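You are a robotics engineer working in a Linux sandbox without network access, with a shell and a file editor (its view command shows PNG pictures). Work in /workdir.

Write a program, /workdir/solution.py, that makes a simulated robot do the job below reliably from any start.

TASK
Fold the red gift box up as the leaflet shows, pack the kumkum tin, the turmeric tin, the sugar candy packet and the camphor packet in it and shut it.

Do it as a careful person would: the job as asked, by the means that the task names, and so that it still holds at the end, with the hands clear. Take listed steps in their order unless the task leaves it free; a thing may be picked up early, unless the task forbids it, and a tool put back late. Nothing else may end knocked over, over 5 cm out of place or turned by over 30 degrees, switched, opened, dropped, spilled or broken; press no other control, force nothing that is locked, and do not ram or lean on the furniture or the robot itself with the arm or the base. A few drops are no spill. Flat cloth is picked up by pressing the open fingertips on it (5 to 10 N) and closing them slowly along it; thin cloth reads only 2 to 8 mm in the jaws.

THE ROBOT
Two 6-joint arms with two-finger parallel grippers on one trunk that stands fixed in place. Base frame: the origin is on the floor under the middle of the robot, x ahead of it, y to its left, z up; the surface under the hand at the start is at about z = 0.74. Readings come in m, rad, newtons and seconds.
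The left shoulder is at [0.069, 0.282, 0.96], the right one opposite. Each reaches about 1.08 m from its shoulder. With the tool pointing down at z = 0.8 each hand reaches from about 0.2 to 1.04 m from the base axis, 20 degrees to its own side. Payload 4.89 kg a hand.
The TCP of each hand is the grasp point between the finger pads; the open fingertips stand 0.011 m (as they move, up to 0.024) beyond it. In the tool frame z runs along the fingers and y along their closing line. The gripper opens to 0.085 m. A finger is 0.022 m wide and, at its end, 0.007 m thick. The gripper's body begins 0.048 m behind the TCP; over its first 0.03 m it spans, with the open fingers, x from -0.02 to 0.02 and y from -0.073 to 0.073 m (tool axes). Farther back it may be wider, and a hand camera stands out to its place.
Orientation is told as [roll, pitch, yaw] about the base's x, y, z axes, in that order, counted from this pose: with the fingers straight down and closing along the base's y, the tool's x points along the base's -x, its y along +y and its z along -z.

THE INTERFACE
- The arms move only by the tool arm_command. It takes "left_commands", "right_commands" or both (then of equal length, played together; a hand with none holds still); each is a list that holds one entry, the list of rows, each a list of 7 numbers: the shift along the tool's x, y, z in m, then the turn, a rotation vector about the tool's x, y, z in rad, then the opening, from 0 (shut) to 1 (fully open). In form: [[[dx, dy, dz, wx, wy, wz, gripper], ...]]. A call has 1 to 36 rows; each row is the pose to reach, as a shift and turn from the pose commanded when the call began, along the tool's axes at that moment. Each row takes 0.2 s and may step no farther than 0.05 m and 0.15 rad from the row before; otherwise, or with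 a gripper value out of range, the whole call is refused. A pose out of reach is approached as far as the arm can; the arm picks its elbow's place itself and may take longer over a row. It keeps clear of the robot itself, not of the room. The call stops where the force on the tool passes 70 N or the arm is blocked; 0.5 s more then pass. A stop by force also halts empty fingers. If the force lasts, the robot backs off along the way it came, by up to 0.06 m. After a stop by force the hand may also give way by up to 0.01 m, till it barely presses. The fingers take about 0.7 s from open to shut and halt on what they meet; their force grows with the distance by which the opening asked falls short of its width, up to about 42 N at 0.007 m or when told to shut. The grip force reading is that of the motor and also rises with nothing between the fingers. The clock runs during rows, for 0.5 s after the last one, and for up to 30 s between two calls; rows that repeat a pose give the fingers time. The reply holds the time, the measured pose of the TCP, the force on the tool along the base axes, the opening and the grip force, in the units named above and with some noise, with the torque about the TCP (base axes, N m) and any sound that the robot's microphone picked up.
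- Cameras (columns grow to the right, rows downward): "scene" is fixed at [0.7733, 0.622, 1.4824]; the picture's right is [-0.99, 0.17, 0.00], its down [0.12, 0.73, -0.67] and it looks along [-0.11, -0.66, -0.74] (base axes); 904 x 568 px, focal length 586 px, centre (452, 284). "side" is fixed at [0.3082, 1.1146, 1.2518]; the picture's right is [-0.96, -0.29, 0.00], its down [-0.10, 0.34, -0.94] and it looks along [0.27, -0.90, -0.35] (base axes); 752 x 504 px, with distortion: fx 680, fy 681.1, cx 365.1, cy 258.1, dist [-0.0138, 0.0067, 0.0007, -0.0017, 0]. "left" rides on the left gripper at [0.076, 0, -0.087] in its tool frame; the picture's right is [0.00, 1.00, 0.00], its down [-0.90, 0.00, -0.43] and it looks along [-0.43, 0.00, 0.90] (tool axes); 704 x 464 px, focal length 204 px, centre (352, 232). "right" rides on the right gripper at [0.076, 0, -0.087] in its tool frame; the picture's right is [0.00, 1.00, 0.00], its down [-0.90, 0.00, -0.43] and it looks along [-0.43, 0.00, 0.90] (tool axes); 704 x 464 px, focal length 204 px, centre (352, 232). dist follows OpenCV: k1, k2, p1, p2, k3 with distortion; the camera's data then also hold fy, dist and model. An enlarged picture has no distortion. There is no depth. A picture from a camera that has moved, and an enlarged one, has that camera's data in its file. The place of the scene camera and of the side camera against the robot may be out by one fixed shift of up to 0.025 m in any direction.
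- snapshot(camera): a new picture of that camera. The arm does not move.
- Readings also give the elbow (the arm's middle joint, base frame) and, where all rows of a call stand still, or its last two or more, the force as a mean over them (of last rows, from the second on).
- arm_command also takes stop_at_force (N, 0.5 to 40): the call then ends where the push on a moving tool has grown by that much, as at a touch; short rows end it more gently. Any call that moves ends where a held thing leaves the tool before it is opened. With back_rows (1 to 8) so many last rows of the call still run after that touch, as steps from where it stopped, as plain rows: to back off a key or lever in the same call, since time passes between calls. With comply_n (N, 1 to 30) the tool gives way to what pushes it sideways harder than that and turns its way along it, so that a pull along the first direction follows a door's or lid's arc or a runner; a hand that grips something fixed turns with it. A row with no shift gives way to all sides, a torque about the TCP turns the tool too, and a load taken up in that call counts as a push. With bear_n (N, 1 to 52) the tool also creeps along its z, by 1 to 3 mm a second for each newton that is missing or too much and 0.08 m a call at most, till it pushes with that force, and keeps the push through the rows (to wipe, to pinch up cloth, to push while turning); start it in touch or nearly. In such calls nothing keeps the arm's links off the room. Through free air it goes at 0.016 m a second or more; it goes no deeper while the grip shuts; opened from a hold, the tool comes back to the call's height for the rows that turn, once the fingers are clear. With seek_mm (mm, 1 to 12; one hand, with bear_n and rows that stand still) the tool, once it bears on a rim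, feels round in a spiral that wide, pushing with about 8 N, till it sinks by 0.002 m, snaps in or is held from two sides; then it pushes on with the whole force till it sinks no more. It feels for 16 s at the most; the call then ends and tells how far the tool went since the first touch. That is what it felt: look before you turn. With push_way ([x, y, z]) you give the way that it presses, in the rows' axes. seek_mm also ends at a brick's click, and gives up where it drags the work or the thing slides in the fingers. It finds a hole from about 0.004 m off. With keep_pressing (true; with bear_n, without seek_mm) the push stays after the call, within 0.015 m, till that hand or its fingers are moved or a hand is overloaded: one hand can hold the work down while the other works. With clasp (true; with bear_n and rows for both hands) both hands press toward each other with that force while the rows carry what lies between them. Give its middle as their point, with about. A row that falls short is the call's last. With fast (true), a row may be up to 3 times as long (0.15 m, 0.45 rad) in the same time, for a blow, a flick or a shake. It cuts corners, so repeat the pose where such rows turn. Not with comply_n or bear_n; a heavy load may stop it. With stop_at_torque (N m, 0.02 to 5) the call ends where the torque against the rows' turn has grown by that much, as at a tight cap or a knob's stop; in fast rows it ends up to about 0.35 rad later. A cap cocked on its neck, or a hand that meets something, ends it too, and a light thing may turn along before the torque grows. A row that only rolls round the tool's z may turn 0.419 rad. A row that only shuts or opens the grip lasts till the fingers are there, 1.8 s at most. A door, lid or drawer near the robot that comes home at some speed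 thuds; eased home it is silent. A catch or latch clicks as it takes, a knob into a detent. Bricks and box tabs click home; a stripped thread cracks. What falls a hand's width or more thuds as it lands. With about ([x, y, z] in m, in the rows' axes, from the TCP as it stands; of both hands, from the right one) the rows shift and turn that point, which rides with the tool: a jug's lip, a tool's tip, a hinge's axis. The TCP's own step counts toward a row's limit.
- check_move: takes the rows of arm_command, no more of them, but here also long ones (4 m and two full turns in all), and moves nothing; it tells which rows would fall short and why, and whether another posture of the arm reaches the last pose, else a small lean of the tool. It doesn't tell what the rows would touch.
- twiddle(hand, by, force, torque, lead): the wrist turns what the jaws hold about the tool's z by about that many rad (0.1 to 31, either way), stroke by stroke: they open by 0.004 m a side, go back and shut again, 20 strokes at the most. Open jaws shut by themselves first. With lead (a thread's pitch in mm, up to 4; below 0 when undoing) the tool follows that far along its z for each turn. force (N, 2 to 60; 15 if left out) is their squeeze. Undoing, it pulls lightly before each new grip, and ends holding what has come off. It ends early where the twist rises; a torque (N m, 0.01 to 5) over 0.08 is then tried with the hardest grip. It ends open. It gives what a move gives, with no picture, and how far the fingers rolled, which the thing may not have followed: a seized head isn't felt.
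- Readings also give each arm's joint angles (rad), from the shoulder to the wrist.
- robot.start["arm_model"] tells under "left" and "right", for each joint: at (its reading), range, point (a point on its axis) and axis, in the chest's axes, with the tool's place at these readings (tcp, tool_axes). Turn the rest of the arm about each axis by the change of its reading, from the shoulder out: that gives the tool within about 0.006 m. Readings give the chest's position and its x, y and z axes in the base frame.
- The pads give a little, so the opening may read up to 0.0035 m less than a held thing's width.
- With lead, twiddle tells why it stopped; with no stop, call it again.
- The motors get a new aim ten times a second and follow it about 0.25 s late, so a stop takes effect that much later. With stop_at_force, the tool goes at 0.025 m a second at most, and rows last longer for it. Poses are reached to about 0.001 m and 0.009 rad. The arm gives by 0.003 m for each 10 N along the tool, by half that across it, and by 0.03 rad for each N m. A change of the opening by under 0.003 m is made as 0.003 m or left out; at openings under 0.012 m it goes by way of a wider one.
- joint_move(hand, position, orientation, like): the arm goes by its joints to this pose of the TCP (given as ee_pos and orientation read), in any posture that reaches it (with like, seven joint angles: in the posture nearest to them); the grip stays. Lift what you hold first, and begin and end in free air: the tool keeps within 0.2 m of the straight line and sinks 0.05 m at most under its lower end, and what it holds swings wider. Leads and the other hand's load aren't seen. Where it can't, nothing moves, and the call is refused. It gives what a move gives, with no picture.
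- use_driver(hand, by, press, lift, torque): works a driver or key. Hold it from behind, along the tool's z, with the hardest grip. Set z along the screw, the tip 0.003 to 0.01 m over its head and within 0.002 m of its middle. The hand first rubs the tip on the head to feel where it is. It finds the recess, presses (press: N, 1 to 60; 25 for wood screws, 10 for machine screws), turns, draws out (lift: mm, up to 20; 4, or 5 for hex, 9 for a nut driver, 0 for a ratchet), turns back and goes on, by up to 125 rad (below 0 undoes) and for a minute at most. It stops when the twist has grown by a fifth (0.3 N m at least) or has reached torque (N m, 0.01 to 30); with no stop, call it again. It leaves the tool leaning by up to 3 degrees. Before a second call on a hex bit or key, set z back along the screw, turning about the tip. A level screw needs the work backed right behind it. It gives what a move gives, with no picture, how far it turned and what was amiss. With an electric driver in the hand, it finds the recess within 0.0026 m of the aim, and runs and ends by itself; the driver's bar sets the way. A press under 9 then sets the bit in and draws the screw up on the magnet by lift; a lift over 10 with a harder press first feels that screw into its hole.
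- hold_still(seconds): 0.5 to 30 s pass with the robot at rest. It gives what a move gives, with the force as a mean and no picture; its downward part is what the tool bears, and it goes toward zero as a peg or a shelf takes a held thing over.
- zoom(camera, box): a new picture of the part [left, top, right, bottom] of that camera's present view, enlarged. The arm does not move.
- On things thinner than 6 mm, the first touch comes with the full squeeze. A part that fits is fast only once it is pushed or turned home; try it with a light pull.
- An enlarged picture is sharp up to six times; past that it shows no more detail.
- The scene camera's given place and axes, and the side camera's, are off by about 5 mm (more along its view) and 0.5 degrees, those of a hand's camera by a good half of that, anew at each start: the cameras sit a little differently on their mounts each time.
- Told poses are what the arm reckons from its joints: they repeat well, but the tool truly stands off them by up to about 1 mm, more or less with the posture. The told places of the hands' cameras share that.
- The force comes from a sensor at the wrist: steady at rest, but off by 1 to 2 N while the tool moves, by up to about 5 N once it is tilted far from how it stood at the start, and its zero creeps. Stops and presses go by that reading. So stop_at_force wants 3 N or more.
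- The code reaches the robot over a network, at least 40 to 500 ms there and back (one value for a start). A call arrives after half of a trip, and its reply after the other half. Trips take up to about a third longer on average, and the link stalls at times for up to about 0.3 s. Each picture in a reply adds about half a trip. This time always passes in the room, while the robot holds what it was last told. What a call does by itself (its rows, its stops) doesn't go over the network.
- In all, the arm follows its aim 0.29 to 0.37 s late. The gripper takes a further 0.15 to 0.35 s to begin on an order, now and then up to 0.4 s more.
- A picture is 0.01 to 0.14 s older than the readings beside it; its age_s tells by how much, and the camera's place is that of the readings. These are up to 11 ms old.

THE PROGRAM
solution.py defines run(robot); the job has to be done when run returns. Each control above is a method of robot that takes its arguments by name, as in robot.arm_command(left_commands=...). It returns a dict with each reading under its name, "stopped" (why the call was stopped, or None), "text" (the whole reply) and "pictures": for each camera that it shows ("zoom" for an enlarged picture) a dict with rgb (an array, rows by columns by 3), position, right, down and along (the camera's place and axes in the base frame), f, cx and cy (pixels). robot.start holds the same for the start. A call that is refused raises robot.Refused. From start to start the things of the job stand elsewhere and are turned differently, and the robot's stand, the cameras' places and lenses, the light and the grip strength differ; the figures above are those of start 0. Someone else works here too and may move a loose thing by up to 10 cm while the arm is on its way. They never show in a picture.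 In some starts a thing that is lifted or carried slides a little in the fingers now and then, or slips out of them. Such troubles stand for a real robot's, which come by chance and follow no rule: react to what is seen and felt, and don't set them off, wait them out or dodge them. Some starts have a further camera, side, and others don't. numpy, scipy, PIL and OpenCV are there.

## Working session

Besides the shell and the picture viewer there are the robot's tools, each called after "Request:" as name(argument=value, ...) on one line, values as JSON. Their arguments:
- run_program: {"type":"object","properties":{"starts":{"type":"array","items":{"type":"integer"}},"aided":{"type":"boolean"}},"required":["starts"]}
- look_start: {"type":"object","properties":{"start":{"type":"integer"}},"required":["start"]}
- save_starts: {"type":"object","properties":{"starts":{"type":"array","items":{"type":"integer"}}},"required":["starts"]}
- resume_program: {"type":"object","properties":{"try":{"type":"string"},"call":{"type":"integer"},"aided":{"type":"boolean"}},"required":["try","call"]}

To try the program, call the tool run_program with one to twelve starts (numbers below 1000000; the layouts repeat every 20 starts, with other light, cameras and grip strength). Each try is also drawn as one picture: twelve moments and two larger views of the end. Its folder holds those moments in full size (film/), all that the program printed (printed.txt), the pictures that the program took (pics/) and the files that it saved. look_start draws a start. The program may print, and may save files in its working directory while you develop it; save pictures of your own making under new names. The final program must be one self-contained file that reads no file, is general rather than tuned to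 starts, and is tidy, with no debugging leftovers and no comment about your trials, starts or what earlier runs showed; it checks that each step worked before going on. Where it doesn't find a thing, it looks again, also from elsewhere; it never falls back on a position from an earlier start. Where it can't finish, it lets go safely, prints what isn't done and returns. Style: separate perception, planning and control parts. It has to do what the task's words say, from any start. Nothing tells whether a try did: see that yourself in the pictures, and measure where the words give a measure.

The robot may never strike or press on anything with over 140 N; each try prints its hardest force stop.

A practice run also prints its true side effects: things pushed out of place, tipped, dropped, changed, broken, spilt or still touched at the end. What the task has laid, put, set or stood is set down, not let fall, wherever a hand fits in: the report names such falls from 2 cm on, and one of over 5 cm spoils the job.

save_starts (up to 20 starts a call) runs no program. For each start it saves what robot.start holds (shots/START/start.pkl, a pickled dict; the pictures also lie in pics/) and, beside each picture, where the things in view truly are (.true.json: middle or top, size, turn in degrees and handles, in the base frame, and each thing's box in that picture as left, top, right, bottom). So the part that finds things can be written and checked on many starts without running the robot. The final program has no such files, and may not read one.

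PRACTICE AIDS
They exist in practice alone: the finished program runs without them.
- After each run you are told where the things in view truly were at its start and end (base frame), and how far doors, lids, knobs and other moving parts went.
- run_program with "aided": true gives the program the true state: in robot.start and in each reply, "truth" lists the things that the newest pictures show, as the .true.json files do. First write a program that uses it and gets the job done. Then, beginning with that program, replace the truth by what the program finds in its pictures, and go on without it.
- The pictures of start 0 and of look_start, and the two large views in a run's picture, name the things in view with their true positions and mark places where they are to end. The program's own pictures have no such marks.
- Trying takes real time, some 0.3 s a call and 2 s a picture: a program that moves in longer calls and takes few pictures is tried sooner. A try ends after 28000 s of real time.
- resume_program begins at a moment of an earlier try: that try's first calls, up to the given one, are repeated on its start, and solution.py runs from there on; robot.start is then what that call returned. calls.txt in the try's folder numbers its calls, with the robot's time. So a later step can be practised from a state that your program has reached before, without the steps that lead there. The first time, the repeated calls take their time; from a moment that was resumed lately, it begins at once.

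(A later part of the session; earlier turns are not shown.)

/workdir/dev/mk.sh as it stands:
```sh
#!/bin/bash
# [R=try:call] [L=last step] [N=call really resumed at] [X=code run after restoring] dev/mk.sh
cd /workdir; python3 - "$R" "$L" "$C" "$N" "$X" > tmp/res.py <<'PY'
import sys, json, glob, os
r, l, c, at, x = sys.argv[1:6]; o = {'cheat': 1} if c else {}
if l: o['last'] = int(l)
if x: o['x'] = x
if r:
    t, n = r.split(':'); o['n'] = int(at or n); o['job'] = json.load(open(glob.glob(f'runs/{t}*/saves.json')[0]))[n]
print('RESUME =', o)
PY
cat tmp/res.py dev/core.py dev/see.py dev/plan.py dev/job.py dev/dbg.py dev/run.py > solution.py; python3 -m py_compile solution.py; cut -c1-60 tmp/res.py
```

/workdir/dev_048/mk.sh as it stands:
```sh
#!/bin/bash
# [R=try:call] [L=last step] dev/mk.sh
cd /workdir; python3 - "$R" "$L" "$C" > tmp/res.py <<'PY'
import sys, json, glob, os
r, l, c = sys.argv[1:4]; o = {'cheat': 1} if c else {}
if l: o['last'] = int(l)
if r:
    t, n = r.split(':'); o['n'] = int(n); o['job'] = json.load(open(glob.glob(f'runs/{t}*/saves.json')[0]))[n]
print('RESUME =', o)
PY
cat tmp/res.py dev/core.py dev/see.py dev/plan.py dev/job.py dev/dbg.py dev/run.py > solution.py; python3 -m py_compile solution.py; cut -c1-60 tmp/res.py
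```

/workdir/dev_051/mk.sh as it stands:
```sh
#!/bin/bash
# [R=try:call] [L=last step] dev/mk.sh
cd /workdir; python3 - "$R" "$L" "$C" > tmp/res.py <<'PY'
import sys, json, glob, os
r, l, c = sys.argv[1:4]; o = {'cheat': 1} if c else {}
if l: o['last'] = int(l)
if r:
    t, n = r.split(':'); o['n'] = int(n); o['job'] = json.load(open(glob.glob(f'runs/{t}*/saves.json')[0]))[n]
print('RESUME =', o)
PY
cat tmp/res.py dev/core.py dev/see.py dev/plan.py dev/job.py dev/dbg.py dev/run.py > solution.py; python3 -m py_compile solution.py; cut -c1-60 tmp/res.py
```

```bash
cd /workdir; cat dev/core.py; cat dev/plan.py
```

```text
"""Folds the red gift box, packs the four things in it and shuts it.

The parts: geometry, control (Arms), the things' shapes, perception (Eyes), planning, and the job's steps (Job).
Lengths are in mm and angles in degrees.
"""
import contextlib
import copy
import itertools
import math
import re
from functools import partial
from typing import Callable, NamedTuple

import cv2
import numpy as np
from scipy.spatial.transform import Rotation


# ---------------------------------------------------------------- geometry

TABLE = 740.0           # the height of the table's top
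STROKE = 85.4           # the grippers' full opening
HANDS = ("left", "right")
DOWN = np.diag([-1.0, 1.0, -1.0])


def sin(a):
    return math.sin(math.radians(a))


def cos(a):
    return math.cos(math.radians(a))


def turn2(a):
    return np.array([[cos(a), -sin(a)], [sin(a), cos(a)]])


def wrap(a, period=360.0):
    return (a + period / 2) % period - period / 2


def spin(*degrees):
    return Rotation.from_rotvec(np.radians(degrees)).as_matrix()


def finger_reach(w):
    """How far the finger ends stand beyond the TCP at opening w."""
    return 9.7 + math.sqrt(57.5 ** 2 - (w / 2 - 5.7) ** 2) - 44.0


class Key(NamedTuple):
    """A hand pose. The point (ox, oy) of the finger ends, in tool axes, is at (x, y, z); the camera
    is on the side of azimuth cam; the hand leans lx, ly degrees toward +x, +y and is w open."""
    x: float
    y: float
    z: float
    cam: float = -90.0
    lx: float = 0.0
    ly: float = 0.0
    w: float = 0.0
    ox: float = 0.0
    oy: float = 0.0

    def but(self, **changes):
        return self._replace(**changes)

    def moved(self, x=0.0, y=0.0, z=0.0):
        return self._replace(x=self.x + x, y=self.y + y, z=self.z + z)

    def drawn_up(self, rise):
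        """The key from which the fingers come down to this one along their own length."""
        along = self.axes()[:, 2]
        return self.moved(*along * rise / along[2])

    def axes(self):
        return spin(-self.ly, self.lx, 0) @ spin(0, 0, self.cam + 180) @ DOWN

    def tcp(self):
        return np.array(self[:3]) - self.axes() @ [self.ox, self.oy, finger_reach(self.w)]

    def on_lowest_corner(self):
        rise = self.axes()[2]
        return self._replace(ox=-11 * float(np.clip(rise[0] * 30, -1, 1)),
                             oy=-(self.w / 2 + 6) * float(np.clip(rise[1] * 30, -1, 1)))


class Frame(NamedTuple):
    """A level frame on the table; with side = -1 its x is mirrored."""
    x: float
    y: float
    yaw: float
    side: int = 1

    def mirrored(self, side):
        return self._replace(side=side)

    def point(self, x, y):
        return np.array([self.x, self.y]) + turn2(self.yaw) @ [x * self.side, y]

    def local(self, p):
        return (np.asarray(p)[..., :2] - [self.x, self.y]) @ turn2(self.yaw) * [self.side, 1]

    def key(self, k):
        lx, ly = turn2(self.yaw) @ [k.lx * self.side, k.ly]
        cam = k.cam if self.side > 0 else -180 - k.cam
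        return Key(*self.point(k.x, k.y), k.z + TABLE, cam + self.yaw, lx, ly, k.w, k.ox, k.oy * self.side)

    def keys(self, *keys):
        return [self.key(k) for k in keys]


# ---------------------------------------------------------------- control

class Setback(Exception):
    """An attempt went wrong."""


class Arms:
    """Moves the hands through keys (base frame) and keeps the newest readings."""

    def __init__(self, robot):
        self.robot = robot
        self.reply = robot.start
        self.clicks = 0
        self.key = {}
        for hand in HANDS:
            self.key[hand] = Key(0, 0, 0, -180, w=min(STROKE, self.width(hand)))
            self.key[hand] = self.measured(hand)

    def width(self, hand):
        return 1000 * self.reply[hand + "_grip_width"]

    def force(self, hand):
        return np.array(self.reply.get(hand + "_mean force", self.reply[hand + "_force"]))

    def measured(self, hand):
        """The hand's pose as read, told like its present key."""
        like = self.key[hand]
        axes = Rotation.from_euler("xyz", self.reply[hand + "_orientation"]).as_matrix() @ DOWN
        up = -axes[:, 2]
        level = math.hypot(up[0], up[1])
        lx, ly = up[:2] / max(level, 1e-9) * math.degrees(math.atan2(level, up[2]))
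        side = spin(-ly, lx, 0).T @ axes[:, 0]
        cam = like.cam + wrap(math.degrees(math.atan2(side[1], side[0])) - like.cam)
        tip = 1000 * np.array(self.reply[hand + "_ee_pos"]) + axes @ [like.ox, like.oy, finger_reach(like.w)]
        return Key(*tip, cam, lx, ly, like.w, like.ox, like.oy)

    def settle(self, hands):
        """Takes the hands to be where they read; in free air that removes their standing error."""
        self.key.update({hand: self.measured(hand) for hand in hands})

    def _steps(self, start, keys, step, turn):
        out = []
        for end in keys:
            a, b = np.array(start, float), np.array(end, float)
            swing = 1.05 * np.linalg.norm(b[3:6] - a[3:6])
            shift = np.linalg.norm(b[:3] - a[:3])
            reach = shift + np.linalg.norm(b[7:] - a[7:]) + swing * 0.8
            n = max(1, math.ceil(max(shift / step, swing / turn, reach / 46) - 1e-6))
            out += [Key(*(a + (b - a) * i / n)) for i in range(1, n + 1)]
            start = end
        return out

    def _play(self, steps, options):
        rows = {}
        for hand, keys in steps.items():
            origin, axes = self.key[hand].tcp(), self.key[hand].axes()
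            rows[hand + "_commands"] = [[
                [*(axes.T @ (k.tcp() - origin) / 1000).tolist(),
                 *Rotation.from_matrix(axes.T @ k.axes()).as_rotvec().tolist(),
                 float(np.clip(k.w / STROKE, 0, 1))] for k in keys]]
        self.reply = self.robot.arm_command(**rows, **options)
        self.clicks += "".join(re.findall(r"heard:.*", self.reply["text"])).count("click")
        short = re.search(r".*as far as the arm can.*", self.reply["text"])
        stopped = self.reply["stopped"] or short and short.group()
        if not stopped:
            self.key.update({hand: keys[-1] for hand, keys in steps.items()})
            return None, len(next(iter(steps.values())))
        row = re.search(r"row (\d+)", stopped)
        done = int(row.group(1)) if row else len(next(iter(steps.values())))
        self.key.update({hand: keys[min(done, len(keys)) - 1] for hand, keys in steps.items()})
        self.settle([hand for hand in HANDS
                     if hand in steps or "measured one" in stopped or np.linalg.norm(self.force(hand)) < 5])
        return stopped, done

    def move(self, paths, step=45.0, turn=8.3, carrying=False, **options):
        """Plays the hands' lists of keys together; returns why it stopped, or None."""
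        steps = {hand: self._steps(self.key[hand], keys, step, turn) for hand, keys in paths.items()}
        second_tries = 4
        while any(steps.values()):
            half_turn = any(abs(key.cam - self.key[hand].cam) > 160 for hand, keys in steps.items() for key in keys)
            count = min(18 if half_turn else 36, max(map(len, steps.values())))
            aims = {hand: (steps.get(hand) or [self.key[hand]])[-1] for hand in HANDS}
            stopped, done = self._play({hand: (keys + [aims[hand]] * count)[:count]
                                        for hand, keys in steps.items()}, options)
            steps = {hand: keys[done:] for hand, keys in steps.items()}
            if stopped:
                if not second_tries or not self._harmless(stopped, paths, carrying):
                    return stopped
                second_tries -= 1
                for hand in HANDS:
                    rest = steps.get(hand) or [aims[hand]]
                    again = self._steps(self.key[hand], rest[:1], step / 2, turn)
                    if hand in paths:
                        steps[hand] = again + rest[1:]
                    else:
                        self._play({hand: again + rest}, {})
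        return None

    def _harmless(self, stopped, moving, carrying):
        """Card sliding off the fingers reads as a lost load, and the hand that holds the box down may feel a jolt.
        After those the move can go on."""
        if "left the tool" in stopped:
            return not carrying
        return "limit" in stopped and not any(f"({hand} hand)" in stopped for hand in moving)

    def wait(self, seconds):
        self.reply = self.robot.hold_still(seconds=seconds)


# ---------------------------------------------------------------- planning
# Keys are in the box frame (x to the right along the front wall, y toward the lid) and for the right hand;
# the left hand takes them mirrored.

SIGN = {"right": 1, "left": -1}
OTHER = {"right": "left", "left": "right"}
FACING = -90.0          # the box's yaw when its front wall faces the robot
OVERHANG = 21.0         # how far the flat front wall is to stand out over the table's edge
HUB = (0.0, 46.0)       # the middle of the smallest circle round the flat blank
OVER_WALL = 72.0        # how high an item is carried to pass the walls

PERCH = Key(200, -45, 170)
HOLD_BLANK = Key(10, 15, CARD, -90, 32, 12).on_lowest_corner()
HOLD_AHEAD = Key(0, -20, CARD, -90, 25, -12).on_lowest_corner()
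HOLD_SIDE = Key(140, -20, CARD, -90, 42, -8).on_lowest_corner()
HOLD_FLOOR = Key(48, -5, CARD, 0, 10, -8).on_lowest_corner()
HOLD_MIDDLE = Key(12, -20, CARD, -90, 10, -8).on_lowest_corner()
HOLD_RIM = Key(87, -18, 61, 0, 34, 0, 50, -11)
HOLD_RIM_WIDE = HOLD_RIM.but(y=-8, lx=22, w=70)
PINCH = Key(89, -4, 14, -90, 0, -6)

# Where each item is set down, with the lean that takes the hand past the standing lid and wings,
# and where a packet's inner face is then pushed to, out of the tins' way.
SLOTS = {SUGAR: Key(23, -3, 0, ly=-19), CAMPHOR: Key(-28, -5, 0, ly=-18),
         TURMERIC: Key(-5, 26, 0, ly=-26), KUMKUM: Key(-5, -22, 0, ly=-11)}
PUSHED_TO = {SUGAR: 26.0, CAMPHOR: -35.0}


def place_of(state):
    return np.array([state["x"], state["y"]])


def shoulder(hand):
    """The upright axis about which the arm turns."""
    return np.array([60.0, -420.0 * SIGN[hand]])


def strain(hand, key, table):
    """By how much the forearm's end would be too far from the shoulder, too near it or too near the wall,
    or the wrist rolled too far."""
    tool = key.axes()[:, 2]
    wrist = key.tcp() - 242 * tool - [*shoulder(hand), 960]
    heading = math.degrees(math.atan2(wrist[1], wrist[0]) - SIGN[hand] * math.asin(134 / max(np.hypot(*wrist[:2]), 134)))
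    aside = np.array([-sin(heading), cos(heading), 0])
    link = np.cross(tool, aside)
    forearm = wrist - 100 * link / np.linalg.norm(link) - 134 * SIGN[hand] * aside
    span = np.linalg.norm(forearm)
    return max(0.0, span - 800, 162 - span, table.end + 70 - shoulder(hand)[1] - forearm[1],
               abs(key.cam + 180 - heading) - 165)


def lifting_strain(hand, key, table):
    return max(strain(hand, key.moved(z=z), table) for z in (0, 95))


def work_place(table):
    """Where the box is finished: so far from the trunk and from the wall that the hands can lean in from both sides."""
    return np.array([max(530.0, table.edge + HALF_Y + WALL - OVERHANG), max(0.0, table.end + 600)])


def laid_out(table):
    """The flat blank's frame for folding: so far to the right that the right hand reaches its far edge."""
    frames = [Frame(table.edge + HALF_Y + WALL - OVERHANG, y, FACING) for y in np.arange(work_place(table)[1], -151, -10)]
    return min(frames, key=lambda frame: strain("right", frame.key(back_edge_key(0, -9, 70)), table))


def turning_place(table, depth=205.0):
    return np.array([table.edge + depth, 0.0])


def distance_to_route(points, box, table):
    """How far points are from the way that the blank's hub goes."""
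    stations = [Frame(box["x"], box["y"], box["yaw"]).point(*HUB), turning_place(table),
                laid_out(table).point(*HUB), work_place(table)]
    route = np.linspace(stations, np.roll(stations, 1, 0), 12).reshape(-1, 2)
    return np.linalg.norm(np.asarray(points)[..., None, :] - route, axis=-1).min(-1)


def plan_stroke(box, table):
    """Two shut grippers, in opposite notches between ears and side walls, slide and turn the blank toward its place.
    Returns each hand's key beside its notch and its keys from there on, or None if no pair of notches will do."""
    start, goal = Frame(box["x"], box["y"], box["yaw"]), laid_out(table)
    wanted, plans = wrap(goal.yaw - start.yaw), []
    for sx, sy, depth, part in itertools.product((1, -1), (1, -1), (205, 175, 145), (1, 0.8, 0.6, 0.4)):
        line = wrap(start.yaw + math.degrees(math.atan2(69.5 * sy, 145.5 * sx)) + 90)
        turn = part * float(np.clip(wanted, -70 - line, 70 - line))
        if abs(line) > 70 or turn * wanted < 0 or abs(turn) < min(abs(wanted), 5):
            continue
        frames = [start]
        if abs(wanted) > 20:
            frames += [Frame(*(turning_place(table, depth) - turn2(yaw) @ HUB), yaw)
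                       for yaw in start.yaw + np.linspace(0, turn, 2 + int(abs(turn) / 8))]
        if turn == wanted:
            frames.append(goal._replace(yaw=start.yaw + turn))
        cam = 90 * round((-180 - start.yaw - turn / 2) / 90)
        x, y = (146, 70) if cam % 180 else (151, 65)
        beside = {hand: start.key(Key(s * sx * (x + 9), s * sy * (y + 9), 0, cam)) for hand, s in SIGN.items()}
        paths = {hand: [frame.key(Key(s * sx * x, s * sy * y, 0, cam)) for frame in frames] for hand, s in SIGN.items()}
        cost = 3 * abs(wanted - turn) + max(abs(line), abs(line + turn)) + 15 * (sx * sy * turn > 0) - depth / 10
        plans.append((cost, beside, paths))
    for _, beside, paths in sorted(plans, key=lambda plan: plan[0]):
        if all(key.x > table.edge + 8 and not strain(hand, key.moved(z=70), table)
               for hand in HANDS for key in [beside[hand], *paths[hand]]):
            return beside, paths
    return None


class Grasp(NamedTuple):
    cost: float
    hand: str
    key: Key
    size: float
    possible: bool


def plan_grasp(item, state, obstacles, table, packing):
    """The best way to take the item. For packing it has to be by the short side, and with its slot's lean."""
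    hand = "left" if state["y"] > 0 else "right"
    toward = math.degrees(math.atan2(*(shoulder(hand) - place_of(state))[::-1]))
    middle, plans = wrap(toward + 180) - 180 - 15 * SIGN[hand], []
    for turn, lean in itertools.product(range(0, 360, 15 if item.round else 180 if packing else 90),
                                        (-SLOTS[item].ly,) if packing else (13, 26, 39)):
        cam = middle + wrap(state["yaw"] + turn - middle)
        size = item.length if turn % 180 else item.width
        key = Key(*place_of(state), TABLE + state.get("z", 0.0) + (17 if item.round else 11), cam,
                  lean * cos(cam), lean * sin(cam), min(size + 16, STROKE))
        beside = np.abs((obstacles - place_of(state)) @ turn2(cam)) - [14, key.w / 2 + 11]
        room, short = min(8.0, beside.max(1).min(initial=99)), lifting_strain(hand, key, table)
        cost = abs(wrap(cam - toward)) / 30 - room + (size - item.width) / 10 + lean + 50 * (short > 0) + short
        plans.append(Grasp(cost, hand, key, size, not short and room > 2))
    return min(plans)


def plan_parking(grasp, others, box, table):
    """The key that sets a held item down on a free spot beside the work, turned so that it is easy to take again."""
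    lean = math.hypot(grasp.key.lx, grasp.key.ly)
    keys = [grasp.key.but(x=table.edge + x, y=-SIGN[grasp.hand] * y, cam=-180, lx=-lean, ly=0)
            for x in range(70, 361, 15) for y in range(330, 481, 15)]
    spots = np.array([key[:2] for key in keys])
    crowd = np.linalg.norm(spots[:, None] - np.reshape([place_of(other) for other in others], (-1, 2)), axis=-1)
    cost = (np.linalg.norm(spots - grasp.key[:2], axis=1) + 20 * np.maximum(120 - crowd, 0).sum(1)
            + 20 * np.maximum(335 - distance_to_route(spots, box, table), 0)
            + [100 * (lifting_strain(grasp.hand, key, table) + strain(grasp.hand, key.but(lx=-28), table)) for key in keys])
    return keys[cost.argmin()]


def inward_shift(outline):
    """The shift that takes a packed item's outline out of the way of wings and flap; zero if it isn't in it."""
    (left, front), (right, _) = outline.min(0), outline.max(0)
    return np.array([(-74.5 - left) * (left < -78.5) + (74.5 - right) * (right > 78.5), (-45 - front) * (front < -50)])


def front_key(angle):
    """A shut gripper lifts the overhanging front wall from below, then bears on its outside."""
    lean = np.interp(angle, [0, 60], [17, 24])
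    if angle < 66:
        y = -HALF_Y - 55 * cos(angle) - 1.5 * sin(angle) + 15 * sin(lean) + 2.5 * cos(lean)
        z = 1.5 + 55 * sin(angle) - 1.5 * cos(angle) - 15 * cos(lean) + 2.5 * sin(lean)
    else:
        r = np.interp(angle, [130, 144], [42, 45])
        y, z = -HALF_Y - r * cos(angle) - 1.5 * sin(angle), 1.5 + r * sin(angle) - 1.5 * cos(angle)
    return Key(24, y, z, -90, 10, -lean, 0, -11, -4)


BACK = WALL + LID + FLAP


def back_edge_key(angle, press, height, cam=-84, lx=0):
    """One finger presses on the far edge of the blank, to lift it by friction."""
    r = BACK - press
    return Key(-25, HALF_Y + r * cos(angle) + 1.5 * sin(angle), height + r * sin(angle), cam, lx, 0, 60, 11, 35)


def back_under_key(angle, height=1.5, x=30):
    """The other finger, lowered by a lean, takes the lifted edge over and swings it up."""
    if angle > 90:
        r = BACK - 20
        y, z = r * cos(angle) + 2.5 * sin(angle), 1.5 + r * sin(angle) - 1.5 * cos(angle)
    else:
        r = BACK - 1
        y = r * cos(angle) + 1.5 * sin(angle) + 2.5
        z = height + r * sin(angle) - np.interp(angle, [14, 30, 70, 90], [27, 24, 16, 14])
    return Key(x, HALF_Y + y, z, -93, 23, 0, 60, 11, -35)


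def back_key(angle, r=45):
    """Both fingers bear on the back wall's outside."""
    return Key(0, HALF_Y + r * cos(angle) + 1.5 * sin(angle), 1.5 + r * sin(angle) - 1.5 * cos(angle), -90, 0, 12, 60, 11)


def tab_key(crease, wall, end, angle, r, swing, z):
    """A shut gripper, leaning in from the side, swings an upright tab of the front (end -1) or back (end 1) in."""
    m = 1.5 + 11 * abs(cos(angle - swing)) + 4 * abs(sin(angle - swing)) + np.interp(angle, [0, 20], [2.5, 0])
    return Key(crease + r * cos(angle) + m * sin(angle), end * (wall - r * sin(angle) + m * cos(angle)), z,
               -90 - end * swing, 55 * cos(swing), -end * 55 * sin(swing))


def ear_key(end, angle):
    return tab_key(90, 56.8, end, angle, np.interp(angle, [0, 80, 120], [28, 30, 37]),
                   np.interp(angle, [50, 140], [0, 15 + 3 * end]), 17)


def wing_key(angle):
    return tab_key(82, HALF_Y, 1, angle, np.interp(angle, [80, 120], [30, 35]), np.interp(angle, [50, 140], [0, 20]), 102)


def upright_key(end):
    """Pushes the front or back wall, which folding an ear has drawn outward, upright again."""
    return Key(70, end * 66.9 + 0.5, 36, -87 + end * 13, 53, 3 + end * 13)


def side_edge_key(angle, press, height, cam=-173, ly=0):
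    """As back_edge_key, at the outer edge of a side."""
    r = SIDE - 1 - press
    return Key(HALF_X + r * cos(angle) + 1.5 * sin(angle), 16, height + r * sin(angle), cam, 0, ly, 44, 11, 27)


def side_under_key(angle, height):
    r, depth = SIDE - 2, np.interp(angle, [16, 30, 70, 90], [24, 22, 16, 14])
    lx = np.interp(angle, [25, 70], [0, 22])
    x = HALF_X + r * cos(angle) + 1.5 * sin(angle) + 2.5 * (angle < 60) - depth * sin(min(lx, 90 - angle))
    return Key(x, np.interp(angle, [35, 80], [-32, -44]), height + r * sin(angle) - depth * cos(lx),
               np.interp(angle, [60, 85], [-183, -180]), lx, np.interp(angle, [35, 80], [-26, -6]), 44, 11, -27)


def side_turn_key(turn):
    """Behind the upright side the gripper turns, so that one finger comes to bear on it and one stands off."""
    w = 44 + 8 * turn / 90
    return Key(96 + (11 * cos(turn) + 3.5 * sin(turn)) * cos(25), 2 - turn / 15, 94, turn - 180, 25, -6, w, 0, w / 2 + 3)


def side_over_key(angle):
    """That finger lays the inner wall over toward the box; 0 is level."""
    return Key(91 - 44 * cos(angle) - 2 * sin(angle), -4, 56.5 - 44 * sin(angle) + 2 * cos(angle), -90, 25, -6, 52, 0, 31)


def side_curled_key(angle):
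    """The open fingers straddle a rolled side that has sprung open, and the outer one sets it upright again."""
    lx, r = np.interp(angle, [55, 90], [35, 25]), 55 if angle < 55 else 40
    x, z = HALF_X + r * cos(angle) + 1.5 * sin(angle), 1.5 + r * sin(angle) - 1.5 * cos(angle)
    depth = min(r - 40, (z - 6.5) / cos(lx))
    return Key(x - depth * sin(lx), -4, z - depth * cos(lx), -90, lx, -6, STROKE, 0, -STROKE / 2)


def side_roll_key(angle):
    """The closing fingers roll the inner wall down against the outer one."""
    r, lx = np.interp(angle, [0, 90], [39, 41]), np.interp(angle, [0, 30, 60, 85], [25, 20, 12, 0])
    x = 86.4 - r * cos(angle) - 1.5 * sin(angle)
    w = (95 - x) / cos(lx)
    return Key(x, -4, 56.5 - r * sin(angle) + 1.5 * cos(angle), -90, lx, -6, w, 0, w / 2)


def flap_key(rise, angle, r, ly=0, ox=0):
    """A point on the flap's outside, r from its crease, with the lid raised by rise and the flap folded by angle."""
    dip = angle - rise
    return Key(-30, HALF_Y - LID * cos(rise) - r * cos(dip) - 1.5 * sin(dip),
               56.8 + LID * sin(rise) - r * sin(dip) + 1.5 * cos(dip), -90, 0, ly, 0, ox)


def fork_key(rise, angle, r, back, gap=0):
    """The open fingers straddle the crease between lid and flap, and so steer both."""
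    front = flap_key(rise, angle, r)
    dy = HALF_Y - (LID - back) * cos(rise) + (1.5 + gap) * sin(rise) - front.y
    dz = 56.8 + (LID - back) * sin(rise) + (1.5 + gap) * cos(rise) - front.z
    return Key(-25, front.y + dy / 2, front.z + dz / 2, 0, 0, -math.degrees(math.atan2(dz, dy)), math.hypot(dy, dz))
```

```bash
cd /workdir; cat dev/run.py; head -c 1500 tmp/res.py | cut -c1-900; echo; ls runs/060_start61; cut -c1-175 runs/060_start61/log.txt | tail -110
```

```text
import pickle, base64, traceback, time
SH = {'front': 'f', 'back': 'b', 'lid': 'lid', 'flap': 'tuck'}
for _s in ('left', 'right'):
    for _k, _v in {'front ear': 'fe', 'back ear': 'be', 'outer': 'o', 'top': 't', 'inner': 'i', 'wing': 'w'}.items(): SH[f'{_s} {_k}'] = _s[0] + _v
LOG = open('log.txt', 'a')
def log(*a): print(*a, file=LOG, flush=True)
def run(robot):
    spy = Spy(robot); spy.n = RESUME.get('n', 0); J = Job(spy); A = J.arms; E = J.eyes; saves = {}; first = 0
    if 'job' in RESUME:
        first, keys, J.box, items, table, hold, E.mounts = pickle.loads(base64.b64decode(RESUME['job']))
        J.table = Table(*table) if isinstance(table, tuple) else Table(table, -610); A.key = {h: Key(*k) for h, k in keys.items()}; J.items = dict(zip(ITEMS, items)); J.holding = hold and (hold[0], Key(*hold[1]))
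    aided = 'truth' in robot.start
    def berr(b):
        if not b or not aided: return str(b and (round(b['x']), round(b['y']), round(b['yaw'])))
        t = spy.box(); return f"err {t.local([b['x'], b['y']])} {wrap(b['yaw'] - t.yaw):.1f}"
    def wrapm(o, name, show):
        f = getattr(o, name)
        def g(*a, **k):
            r = f(*a, **k); log(f'  [{spy.n}] {name}', show(r, *a, **k)); return r
        setattr(o, name, g)
    def ierr(r, it):
        if not r or not aided: return f'{it.name[:3]} {r and np.array([r["x"], r["y"], r["yaw"]])}'
        t = spy.truth[it.name]; return f"{it.name[:3]} err {place_of(r) - np.array(t['centre'][:2]) * 1000} {0 if it.round else wrap(r['yaw'] - t['yaw'], 180):.0f}"
    records = []; depth = [0]; init = View.__init__
    def init2(v, hand, pic): init(v, hand, pic); v.tag = (hand, float(pic['f']), float(pic['cx']), [float(c) for c in pic['position']], int(pic['rgb'][::16, ::16].sum()))
    View.__init__ = init2
    def tbox(r):
        t = spy.box(); return {**r, 'x': t.x, 'y': t.y, 'yaw': t.yaw}
    def titem(it):
        t = spy.truth[it.name]; return {'x': t['centre'][0] * 1000, 'y': t['centre'][1] * 1000, 'yaw': t['yaw'], **({'z': CARD} if math.dist(t['centre'][:2], np.array(spy.box()[:2]) / 1000) < .1 else {})}
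    def eye(name, show, fix=None):
        f = getattr(E, name)
        def g(*a):
            if depth[0]: return f(*a)
            rec = dict(m=name, n=spy.n, mounts=dict(E.mounts), truth=copy.deepcopy(spy.truth), ang=dict(spy.ang),
                       a=[('item', x.name) if isinstance(x, Item) else ('views', [v.tag for v in x]) if isinstance(x, list) and x and isinstance(x[0], View) else ('packed', {k.name: dict(v) for k, v in x.items()}) if isinstance(x, dict) and any(isinstance(k, Item) for k in x) else ('table', tuple(x)) if isinstance(x, Table) else ('raw', copy.deepcopy(x)) for x in a])
            records.append(rec); pickle.dump(records, open('records.pkl', 'wb'))
            depth[0] = 1; E.share = 0; t0 = time.process_time()
            try: r = f(*a)
            finally: depth[0] = 0
            log(f'  [{spy.n}] {name} {E.share:.2f}', show(r, *a), f'({time.process_time() - t0:.1f}s)')
            r2 = fix(r, *a) if fix and aided and RESUME.get('cheat') else None
            if r2: log('  CHEAT'); print('CHEAT', spy.n, name); return r2
            return r
        setattr(E, name, g)
    def fixbox(r, v, l, c=(), *_):
        t = spy.box()
        if not r or math.dist(place_of(r), t[:2]) > 4.5 or any(abs(r[n] - spy.ang.get(SH[n], 0)) > 14 for n in c):
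            return {**tbox(l), **{n: spy.ang.get(SH[n], 0) for n in (*c, *[n for n in ('front', 'back', 'lid') if n in l])}}
    def fixitem(r, it, *a):
        t = titem(it)
        if (not r or math.dist(place_of(r), place_of(t)) > 5) and (t.get('z') or math.dist(place_of(a[-1]), place_of(t)) < 15) and not spy.truth[it.name]['tilt']: return t
    eye('box', lambda r, v, l, c=(), *_: f"{''.join(x.hand[0] for x in v)} {berr(r)} " + ' '.join(f"{SH[n]}={r[n]:.0f}({spy.ang.get(SH[n], 0):.0f})" for n in dict.fromkeys((*c, 'front', 'back', 'lid')) if r and n in r), fixbox)
    eye('find_blank', lambda r, v: berr(r)); eye('table', lambda r, *a: f'{r and np.array(r)}')
    eye('item', lambda r, it, *a: ierr(r, it), lambda r, it, v, near, *a: fixitem(r, it, near)); eye('find_item', lambda r, it, *a: ierr(r, it)); eye('packed', lambda r, it, *a: ierr(r, it), lambda r, it, v, b, *a: fixitem(r, it, b))
    def moved(hands):
        o = ''
        for h in hands:
            m = A.measured(h); F = A.force(h); b = J.frame() if J.box else Frame(0, 0, 0)
            o += f' {h[0]}:{np.r_[b.local(m[:2]), m.z - TABLE]} e{math.dist(m[:3], A.key[h][:3]):.1f} F{np.r_[F[:2] @ turn2(b.yaw), F[2]]} w{A.width(h):.1f}/{A.reply[h + "_gripper_force"]:.0f}'
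        ch = {k: v for k, v in spy.ang.items() if abs(v - spy.shown.get(k, 0)) > .9}; spy.shown.update(ch)
        if aided:
            for n in ('red gift box', *[i.name for i in ITEMS]):
                t = spy.truth.get(n); bb = t and (*[round(1000 * c) for c in t['centre']], round(t['yaw']), t.get('tilt'))
                if bb != spy.shown.get(n): o += f' {n[:3]}{bb}'.replace(', ', ','); spy.shown[n] = bb
        return f'{A.reply["time_s"]:.0f}s' + o + ' ' + ' '.join(f'{k}={v:.0f}' for k, v in ch.items())
    wrapm(A, 'move', lambda r, p, **k: moved(p) + (f' STOP {r[:50]}' if r else '')); wrapm(A, 'wait', lambda r, s: moved(J.free_hands()))
    steps = J.steps()
    exec(RESUME.get('x', ''), {**globals(), **locals()})
    for i, step in list(enumerate(steps))[first:RESUME.get('last', 99)]:
        name = step.name
        saves[spy.n] = base64.b64encode(pickle.dumps((i, {h: tuple(k) for h, k in A.key.items()}, J.box, [J.items.get(it) for it in ITEMS], J.table and tuple(J.table), J.holding and (J.holding[0], tuple(J.holding[1])), E.mounts))).decode()
        json.dump(saves, open('saves.json', 'w')); log(f'== {i} {name} (call {spy.n})')
        def action(step=step):
            try: step.action()
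            except Exception as e: log('SETBACK', e if isinstance(e, Setback) else traceback.format_exc()); raise
        try:
            if J.attempt(step._replace(action=action)): print('FAILED', i, name); J.retreat(); return
        except Exception:
            print(traceback.format_exc()[-700:]); return
    print('DONE', {k: v for k, v in spy.ang.items() if abs(v - 90) > 2.5}, [(n[:3], [round(c) for c in spy.box().local(np.array(t['centre'][:2]) * 1000)], round(t['centre'][2] * 1000 - 740), t['tilt']) for n in [i.name for i in ITEMS] if aided for t in [spy.truth[n]]])
RESUME = {'x': "F=J.frame('right'); st=J.items[CAMPHOR]; x,y=F.local(place_of(st))\nJ.drag('right',F.key(Key(x,y-8,22,-90,28,-15)),F.point(116,-20)-place_of(st)); J.lost.add(CAMPHOR)\nJ.look(); J.pack(CAMPHOR); J.pack(TURMERIC); J.pack(KUMKUM); J.hold('left',HOLD_RIM); x,y=F.local(place_of(J.items[SUGAR])); J.drag('right',F.key(Key(x-10,y-5,27,-90,-21,-20)),turn2(J.box['yaw'])@[10,0]); J.release()", 'n': 259, 'job': 'gASVNgUAAAAAAAAoSwx9lCiMBGxlZnSUKIwWbnVtcHkuX2NvcmUubXVsdGlhcnJheZSMBnNjYWxhcpSTlIwFbnVtcHmUjAVkdHlwZZSTlIwCZjiUiYiHlFKUKEsDjAE8lE5OTkr/////Sv////9LAHSUYkMIfm4VrVdSfkCUhpRSlGgEaApDCFfz7muKH2lAlIaUUpRoBGgKQwgmpURQ3m+MQJSGlFKUaARoCkMI043/gtd2ZsCUhpRSlGgEaApDCCFX8MqWs72/lIaUUpRoBGgKQwhHdvg8OkzSP5SGlFKUaARoCkMIAAAAAAAAAACUhpRSlGgEaApDCAAAAAAAAAAAlIaUUpRoBGgKQwgAAAAAAAAAAJSGlFKUdJSMBXJpZ2h0lChoBGgKQwiQhUM8cHN+QJSGlFKUaARoCkMILIVz43DRaMCUhpRSlGgEaApDCCalRFDeb4xAlIaUUpRoBGgKQwiLwBT

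calls.txt
film
film.png
log.txt
pics
printed.txt
records.pkl
solution.py
texts.txt
  [260] move 507s r:[414.7 -33.2  30. ] e0.9 F[ 0.5 -0.8  0.8] w0.0/20 red(533,-1,741,-89,0) sug(527,-49,755,-180,0) cam(511,-415,751,54,0) kum(471,345,752,127,0) tur(590,331,
  [261] move 515s r:[117.1 -28.4  21.9] e3.1 F[3.8 0.5 8.9] w0.0/20 red(534,9,741,-91,0) sug(528,-40,755,179,0) cam(513,-118,751,57,0) rbe=90
  [262] move 516s r:[159.8 -51.4 101.3] e0.7 F[-0.4 -0.5  1.3] w0.0/20 
  [263] move 518s l:[-200.1  -45.1  170.1] e0.2 F[-0.2  0.6  0.1] w0.0/18 r:[199.7 -45.5 169.5] e0.8 F[ 0.3 -0.3 -0.4] w0.0/20 
  [265] box 0.00 lr err [-1.  -0.2] -0.0 f=90(90) b=89(89) lid=-0(-1) (0.1s)
  [266] move 521s l:[-200.1  -44.3  170. ] e0.7 F[-0.1  0.3 -0.1] w0.0/18 r:[200.7 -44.8 170.8] e1.1 F[-0.2 -0.1 -0.1] w0.0/20 
  [268] box 0.00 lr err [-0.9 -0.6] -0.1 f=90(90) b=88(89) lid=-0(-1) (0.1s)
  [270] packed 0.00 cam None (0.3s)
  [271] move 525s l:[-328.2  -83.9  280.4] e0.7 F[-0.2  0.1  0.1] w85.1/0 r:[351.  -71.2 279.4] e0.7 F[ 1.2 -0.3 -0.5] w85.1/0 
  [273] find_item 0.00 cam err [2.3 4.8] -0 (0.2s)
  [274] move 529s r:[127.  -24.5  29.6] e1.0 F[ 0.  -0.6  1.7] w0.0/18 
  [275] move 532s r:[226.  -22.9  22. ] e3.4 F[-3.9 -0.6  9.2] w0.0/18 cam(512,-215,751,57,0) 
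  [276] move 534s r:[271.1 -46.6 101.2] e0.9 F[0.3 0.  0.6] w0.0/18 cam(512,-216,751,57,0) 
  [277] move 537s r:[222.9 -14.7 105.7] e1.1 F[-0.8 -1.5  0.1] w53.8/0 
  [279] item 0.00 cam err [-0.7  1.4] -0 (0.0s)
  [280] move 538s r:[224.9 -18.2  38.9] e0.3 F[-0.4 -0.8  1. ] w53.8/0 
  [281] move 540s r:[225.1 -18.3  11.1] e0.5 F[-0.1 -0.4  1.4] w53.8/0 
  [282] move 543s r:[225.2 -17.7  10.8] e0.3 F[-0.2 -0.6  0.5] w37.8/19 cam(511,-216,753,56,0) 
  [283] move 545s r:[225.3 -18.1  46.4] e0.6 F[-0.4 -0.6 -0.2] w37.8/19 cam(511,-216,788,56,0) 
  [284] move 549s r:[-27.6  -4.7  83.2] e0.6 F[-1.6 -1.7  0.5] w37.8/19 cam(529,37,825,-1,0) 
  [285] move 553s r:[-27.6  -5.   12.3] e0.5 F[-0.8 -0.5  1. ] w37.8/19 cam(529,37,754,-1,0) 
  [286] move 555s r:[-27.5  -5.1  12.6] e0.6 F[-1.5 -0.5  0.7] w41.6/0 
  [287] move 556s r:[-27.3 -33.1  98. ] e1.0 F[-0.3 -1.1  0.3] w41.6/0 
  [288] move 559s l:[-199.8  -45.4  170.2] e0.4 F[-0.1  0.4  0.3] w0.0/20 r:[199.8 -44.6 170.8] e0.9 F[ 0.4 -0.3 -0. ] w0.0/19 
  [290] box 0.00 lr err [-1.1 -0.3] -0.0 f=90(90) b=88(89) lid=-0(-1) (0.1s)
  [292] packed 0.00 cam err [-0.5  0.9] 0 (0.3s)
  [293] move 564s r:[113.5 -18.  100.2] e0.3 F[ 0.3 -0.4  1.1] w49.9/0 
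  [294] move 565s l:[-199.8  -45.3  170.3] e0.5 F[-0.3  0.4  0.4] w0.0/20 
  [295] box 0.00 l err [-0.7 -0.4] 0.3 f=90(90) b=89(89) lid=-0(-1) (0.0s)
  [296] move 567s r:[ 86.9 -18.1  69.5] e0.5 F[ 1.2 -0.2  1.4] w49.9/0 
  [297] move 569s r:[ 87.6 -17.3  61.8] e9.3 F[ 3.5 -1.7 25. ] w50.9/5 ro=90
  [300] move 575s l:[ -1.6 -11.1  35.8] e0.9 F[ 0.  -0.4  1.3] w0.0/20 red(536,13,741,-91,0) sug(529,-37,755,179,0) cam(530,41,754,-1,0) 
  [301] move 578s l:[-34.6  -5.3  14.6] e0.7 F[ 0.  -0.1  0.3] w0.0/20 sug(529,-39,755,179,0) cam(531,63,754,-2,0) 
  [302] move 580s l:[-25.6 -24.   94.8] e0.4 F[-0.6 -0.2  0. ] w0.0/20 
  [305] move 586s r:[200.1 -45.2 170.2] e0.3 F[-0.6 -0.2 -0.8] w0.0/20 ro=90
  [306] move 588s l:[-200.   -45.1  170.4] e0.4 F[-0.8 -0.   0.1] w0.0/20 r:[200.1 -45.3 170.3] e0.4 F[-0.3 -0.4 -0.2] w0.0/20 
  [308] box 0.00 lr err [-0.8 -0.7] 0.1 f=90(90) b=89(89) lid=-1(-1) (0.1s)
  [310] packed 0.00 cam err [-0.2  0.8] 0 (0.4s)
  [311] move 593s r:[113.  -17.6 100.1] e0.5 F[1.4 1.  1.3] w49.9/0 
  [312] move 594s l:[-199.9  -44.7  170.3] e0.4 F[-0.1  0.2 -0. ] w0.0/20 
  [313] box 0.00 l err [-0.4 -0.8] 0.4 f=90(90) b=89(89) lid=-0(-1) (0.0s)
  [314] move 596s r:[ 87.2 -18.4  69.3] e0.6 F[0.7 0.2 0.9] w49.9/0 
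  [315] move 599s r:[ 87.3 -17.   61.7] e9.3 F[ 3.2 -2.6 24.4] w51.5/6 sug(529,-38,755,179,0) ro=90
  [316] move 601s l:[-23.4  -9.3  35.1] e1.1 F[-0.4 -0.4  0.2] w0.0/20 
  [317] move 603s l:[-35.3  -5.9  15.7] e0.9 F[-0.   0.1 -0.3] w0.0/20 cam(531,67,754,-2,0) 
  [318] move 605s l:[-26.6 -24.4  95. ] e1.1 F[-0.9 -0.1 -0.6] w0.0/20 
  [319] move 609s r:[199.1 -44.8 169.6] e1.0 F[-0.   0.3  0.2] w0.0/20 
  [320] move 611s l:[-199.6  -45.8  170.4] e1.0 F[-0.7 -0.4 -0.1] w0.0/20 r:[199.  -44.6 169.4] e1.2 F[-0.2  0.5  0.4] w0.0/20 ro=90
  [322] box 0.00 lr err [-1.5 -0.5] 0.1 f=90(90) b=89(89) lid=-0(-1) (0.1s)
  [324] packed 0.00 cam err [-0.1  0.8] -0 (0.3s)
  [325] move 615s l:[-316.2   49.4  111.7] e0.4 F[ 0.  -0.9 -0.6] w58.9/0 
  [327] item 0.00 tur err [-0.3  0.7] 0 (0.0s)
  [328] move 616s l:[-318.6   48.9   45.1] e0.6 F[-0.4 -0.3 -0.4] w58.9/0 
  [329] move 618s l:[-318.4   48.8   16.7] e0.5 F[-0.4 -0.4 -0.7] w58.9/0 
  [330] move 620s l:[-318.1   48.9   16.3] e0.7 F[-0.1 -0.7 -0.6] w42.9/21 tur(590,332,752,-79,0) 
  [331] move 622s l:[-317.9   48.9   51.3] e0.7 F[-0.2 -0.7 -1.6] w42.9/21 tur(590,332,787,-79,0) 
  [332] move 626s l:[-5.6 25.7 88.5] e0.8 F[-0.2 -0.6 -0.9] w42.9/20 tur(562,20,824,-64,0) 
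  [333] move 630s l:[-5.  25.8 23.5] e0.0 F[-0.2 -0.4  0.5] w42.9/20 tur(562,19,759,-64,0)  STOP stopped in row 2 (left hand): the force on the too
  [334] move 632s l:[-4.2 26.1 24. ] e1.0 F[-0.2 -1.4  0.9] w46.4/0 sug(529,-40,755,178,0) cam(531,68,754,-1,0) tur(562,18,755,-64,0) 
  [335] move 633s l:[ -5.  -15.7 108.2] e0.4 F[ 0.  -0.3 -0.9] w46.7/0 cam(531,69,754,0,0) 
  [336] move 635s l:[-199.4  -44.5  169.8] e0.8 F[-0.7 -0.3 -0.2] w0.0/20 r:[199.4 -44.1 169.7] e1.1 F[0.1 0.3 0.1] w0.0/20 
  [338] box 0.00 lr err [-1.4 -0.6] 0.0 f=90(90) b=89(89) lid=-0(-1) (0.1s)
  [340] packed 0.00 tur err [0.3 1.3] 0 (0.1s)
  [341] move 639s l:[-329.6  -71.1  112. ] e0.5 F[-0.   0.1  0.1] w58.9/0 
  [343] item 0.00 kum err [0.3 1. ] 0 (0.0s)
  [344] move 640s l:[-330.5  -69.6   45.2] e0.3 F[-0.5 -0.   0.1] w58.9/0 kum(511,340,752,126,0) 
  [345] move 642s l:[-330.4  -70.1   17.5] e0.6 F[ 0.1  0.2 -0.3] w58.9/0 kum(526,338,752,126,0) 
  [346] move 644s l:[-330.5  -69.7   16.8] e0.2 F[-0.5  0.  -0.1] w36.8/0 
  [347] move 647s l:[-330.8  -69.6  112.6] e0.7 F[-0.1 -0.2 -0.6] w58.9/0 
  [348] move 648s l:[-330.7  -69.7  112.4] e0.5 F[-0.3 -0.1 -0.6] w58.9/0 
  [350] item 0.00 kum None (0.0s)
  [350] find_item 0.00 kum err [-4.  1.] 0 (0.0s)
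  [351] move 650s l:[-324.1  -18.7  111.8] e0.3 F[-0.4 -0.2 -0.4] w58.9/0 
  [353] item 0.00 kum err [0. 1.] 0 (0.0s)
  [354] move 652s l:[-324.1  -15.3   44.8] e0.5 F[-0.2  0.6 -0.3] w58.9/0 
  [355] move 654s l:[-324.2  -15.5   17.3] e0.7 F[-0.2 -0.   0.4] w58.9/0 
  [356] move 656s l:[-324.   -15.    16.3] e0.8 F[-0.5 -0.5  0.2] w42.9/20 kum(527,338,752,126,0) 
  [357] move 657s l:[-323.8  -15.    52.2] e0.6 F[-0.2 -0.3 -0.7] w42.9/21 kum(527,338,788,126,0) 
  [358] move 659s l:[-200.3  -39.9   68.3] e0.0 F[-0.5 -0.2 -0.4] w37.1/0 kum(510,275,752,117,0)  STOP stopped in row 5 (left hand): the held thing left 
```

```bash
cd /workdir; R=057_start61:259 X="F=J.frame('right')
for it in (CAMPHOR,TURMERIC,KUMKUM): J.attempt(Step('p',partial(J.pack,it)))
J.hold('left',HOLD_RIM); F=J.frame('right'); x,y=F.local(place_of(J.items[SUGAR])); J.drag('right',F.key(Key(x-10,y-5,27,-90,-21,-20)),turn2(J.box['yaw'])@[12,0]); J.release()" dev/mk.sh
```

```text
RESUME = {'x': "F=J.frame('right')\nfor it in (CAMPHOR,TURME
```

Request:
resume_program(try="057_start61", call=259, aided=true)

```text
start 61: the program ran to its end; ended at 740 s after 140 calls; force stops 0; side effects: none; picture: runs/061_start61/film.png
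truly, at the start (base frame, m): red gift box middle [0.602, -0.115, 0.741], turned -29.0 degrees; kumkum tin middle [0.464, 0.101, 0.752], turned 82.0 degrees; red gift box inside top [0.604, -0.112, 0.743], turned -29.0 degrees; turmeric tin middle [0.549, 0.193, 0.752], turned -101.0 degrees; sugar candy packet middle [0.689, -0.398, 0.752], turned -158.0 degrees; camphor packet middle [0.511, -0.415, 0.751], turned 54.0 degrees; red gift box left lid wing middle [0.594, 0.081, 0.741], turned to 0.0 degrees (shut 90.0, open 0.0); red gift box right front ear middle [0.662, -0.244, 0.741], turned to -0.0 degrees (shut 90.0, open 0.0); red gift box left back ear middle [0.542, 0.013, 0.741], turned to 0.0 degrees (shut 90.0, open 0.0); red gift box front wall middle [0.561, -0.189, 0.741], turned to 0.0 degrees (shut 90.0, open 0.0); red gift box lid middle [0.683, 0.03, 0.741], turned to -0.0 degrees (shut 90.0, open 0.0); red gift box tuck flap middle [0.721, 0.099, 0.741], turned to -0.0 degrees (shut 90.0, open 0.0); red gift box right outer wall middle [0.707, -0.174, 0.741], turned to -0.0 degrees (shut 90.0, open 0.0); red gift box right wall top middle [0.734, -0.189, 0.741], turned to 0.0 degrees (shut 90.0, open 0.0); red gift box left inner wall middle [0.443, -0.027, 0.741], turned to 0.0 degrees (shut 90.0, open 0.0); red gift box left wall top middle [0.469, -0.041, 0.741], turned to 0.0 degrees (shut 90.0, open 0.0)
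truly, at the end (base frame, m): red gift box middle [0.535, -0.001, 0.741], turned -90.0 degrees; kumkum tin middle [0.512, 0.004, 0.755], turned 141.0 degrees; red gift box inside top [0.539, -0.001, 0.743], turned -90.0 degrees; turmeric tin middle [0.558, 0.005, 0.755], turned -64.0 degrees; sugar candy packet middle [0.529, -0.052, 0.755], turned 179.0 degrees; camphor packet middle [0.53, 0.056, 0.754], turned 0.0 degrees; red gift box right wall top middle [0.535, -0.091, 0.797], turned to 89.6 degrees (shut 90.0, open 0.0); red gift box left wall top middle [0.534, 0.089, 0.796], turned to 91.9 degrees (shut 90.0, open 0.0); red gift box right front ear middle [0.503, -0.091, 0.768], turned to 89.5 degrees (shut 90.0, open 0.0); red gift box right outer wall middle [0.535, -0.095, 0.769], turned to 89.5 degrees (shut 90.0, open 0.0); red gift box right lid wing middle [0.535, -0.083, 0.775], turned to 90.6 degrees (shut 90.0, open 0.0); red gift box left outer wall middle [0.534, 0.092, 0.769], turned to 89.5 degrees (shut 90.0, open 0.0); red gift box left lid wing middle [0.534, 0.081, 0.775], turned to 88.9 degrees (shut 90.0, open 0.0); red gift box right inner wall middle [0.535, -0.088, 0.77], turned to 89.7 degrees (shut 90.0, open 0.0); red gift box left inner wall middle [0.534, 0.085, 0.769], turned to 87.3 degrees (shut 90.0, open 0.0); red gift box left back ear middle [0.566, 0.089, 0.767], turned to 89.5 degrees (shut 90.0, open 0.0)
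truly, parts that move: red gift box left lid wing turns from 90 (shut) to 0 (open) degrees: 0 at the start, 0 to 88.9 on the way, 88.9 at the end; red gift box right front ear turns from 90 (shut) to 0 (open) degrees: -0 at the start, -0 to 90 on the way, 89.5 at the end; red gift box left back ear turns from 90 (shut) to 0 (open) degrees: 0 at the start, 0 to 90 on the way, 89.5 at the end; red gift box front wall turns from 90 (shut) to 0 (open) degrees: 0 at the start, 0 to 90.3 on the way, 89.4 at the end; red gift box lid turns from 90 (shut) to 0 (open) degrees: -0 at the start, -1.4 to 90.3 on the way, 90.3 at the end; red gift box tuck flap turns from 90 (shut) to 0 (open) degrees: -0 at the start, -0 to 104.6 on the way, 89.2 at the end; red gift box right outer wall turns from 90 (shut) to 0 (open) degrees: -0 at the start, -0 to 90.4 on the way, 89.5 at the end; red gift box right wall top turns from 90 (shut) to 0 (open) degrees: 0 at the start, 0 to 89.8 on the way, 89.6 at the end
DONE {'li': 87.3} [('sug', [51, -6], 15, 0), ('cam', [-57, -5], 14, 0), ('kum', [-5, -23], 15, 0), ('tur', [-6, 23], 15, 0)]
```

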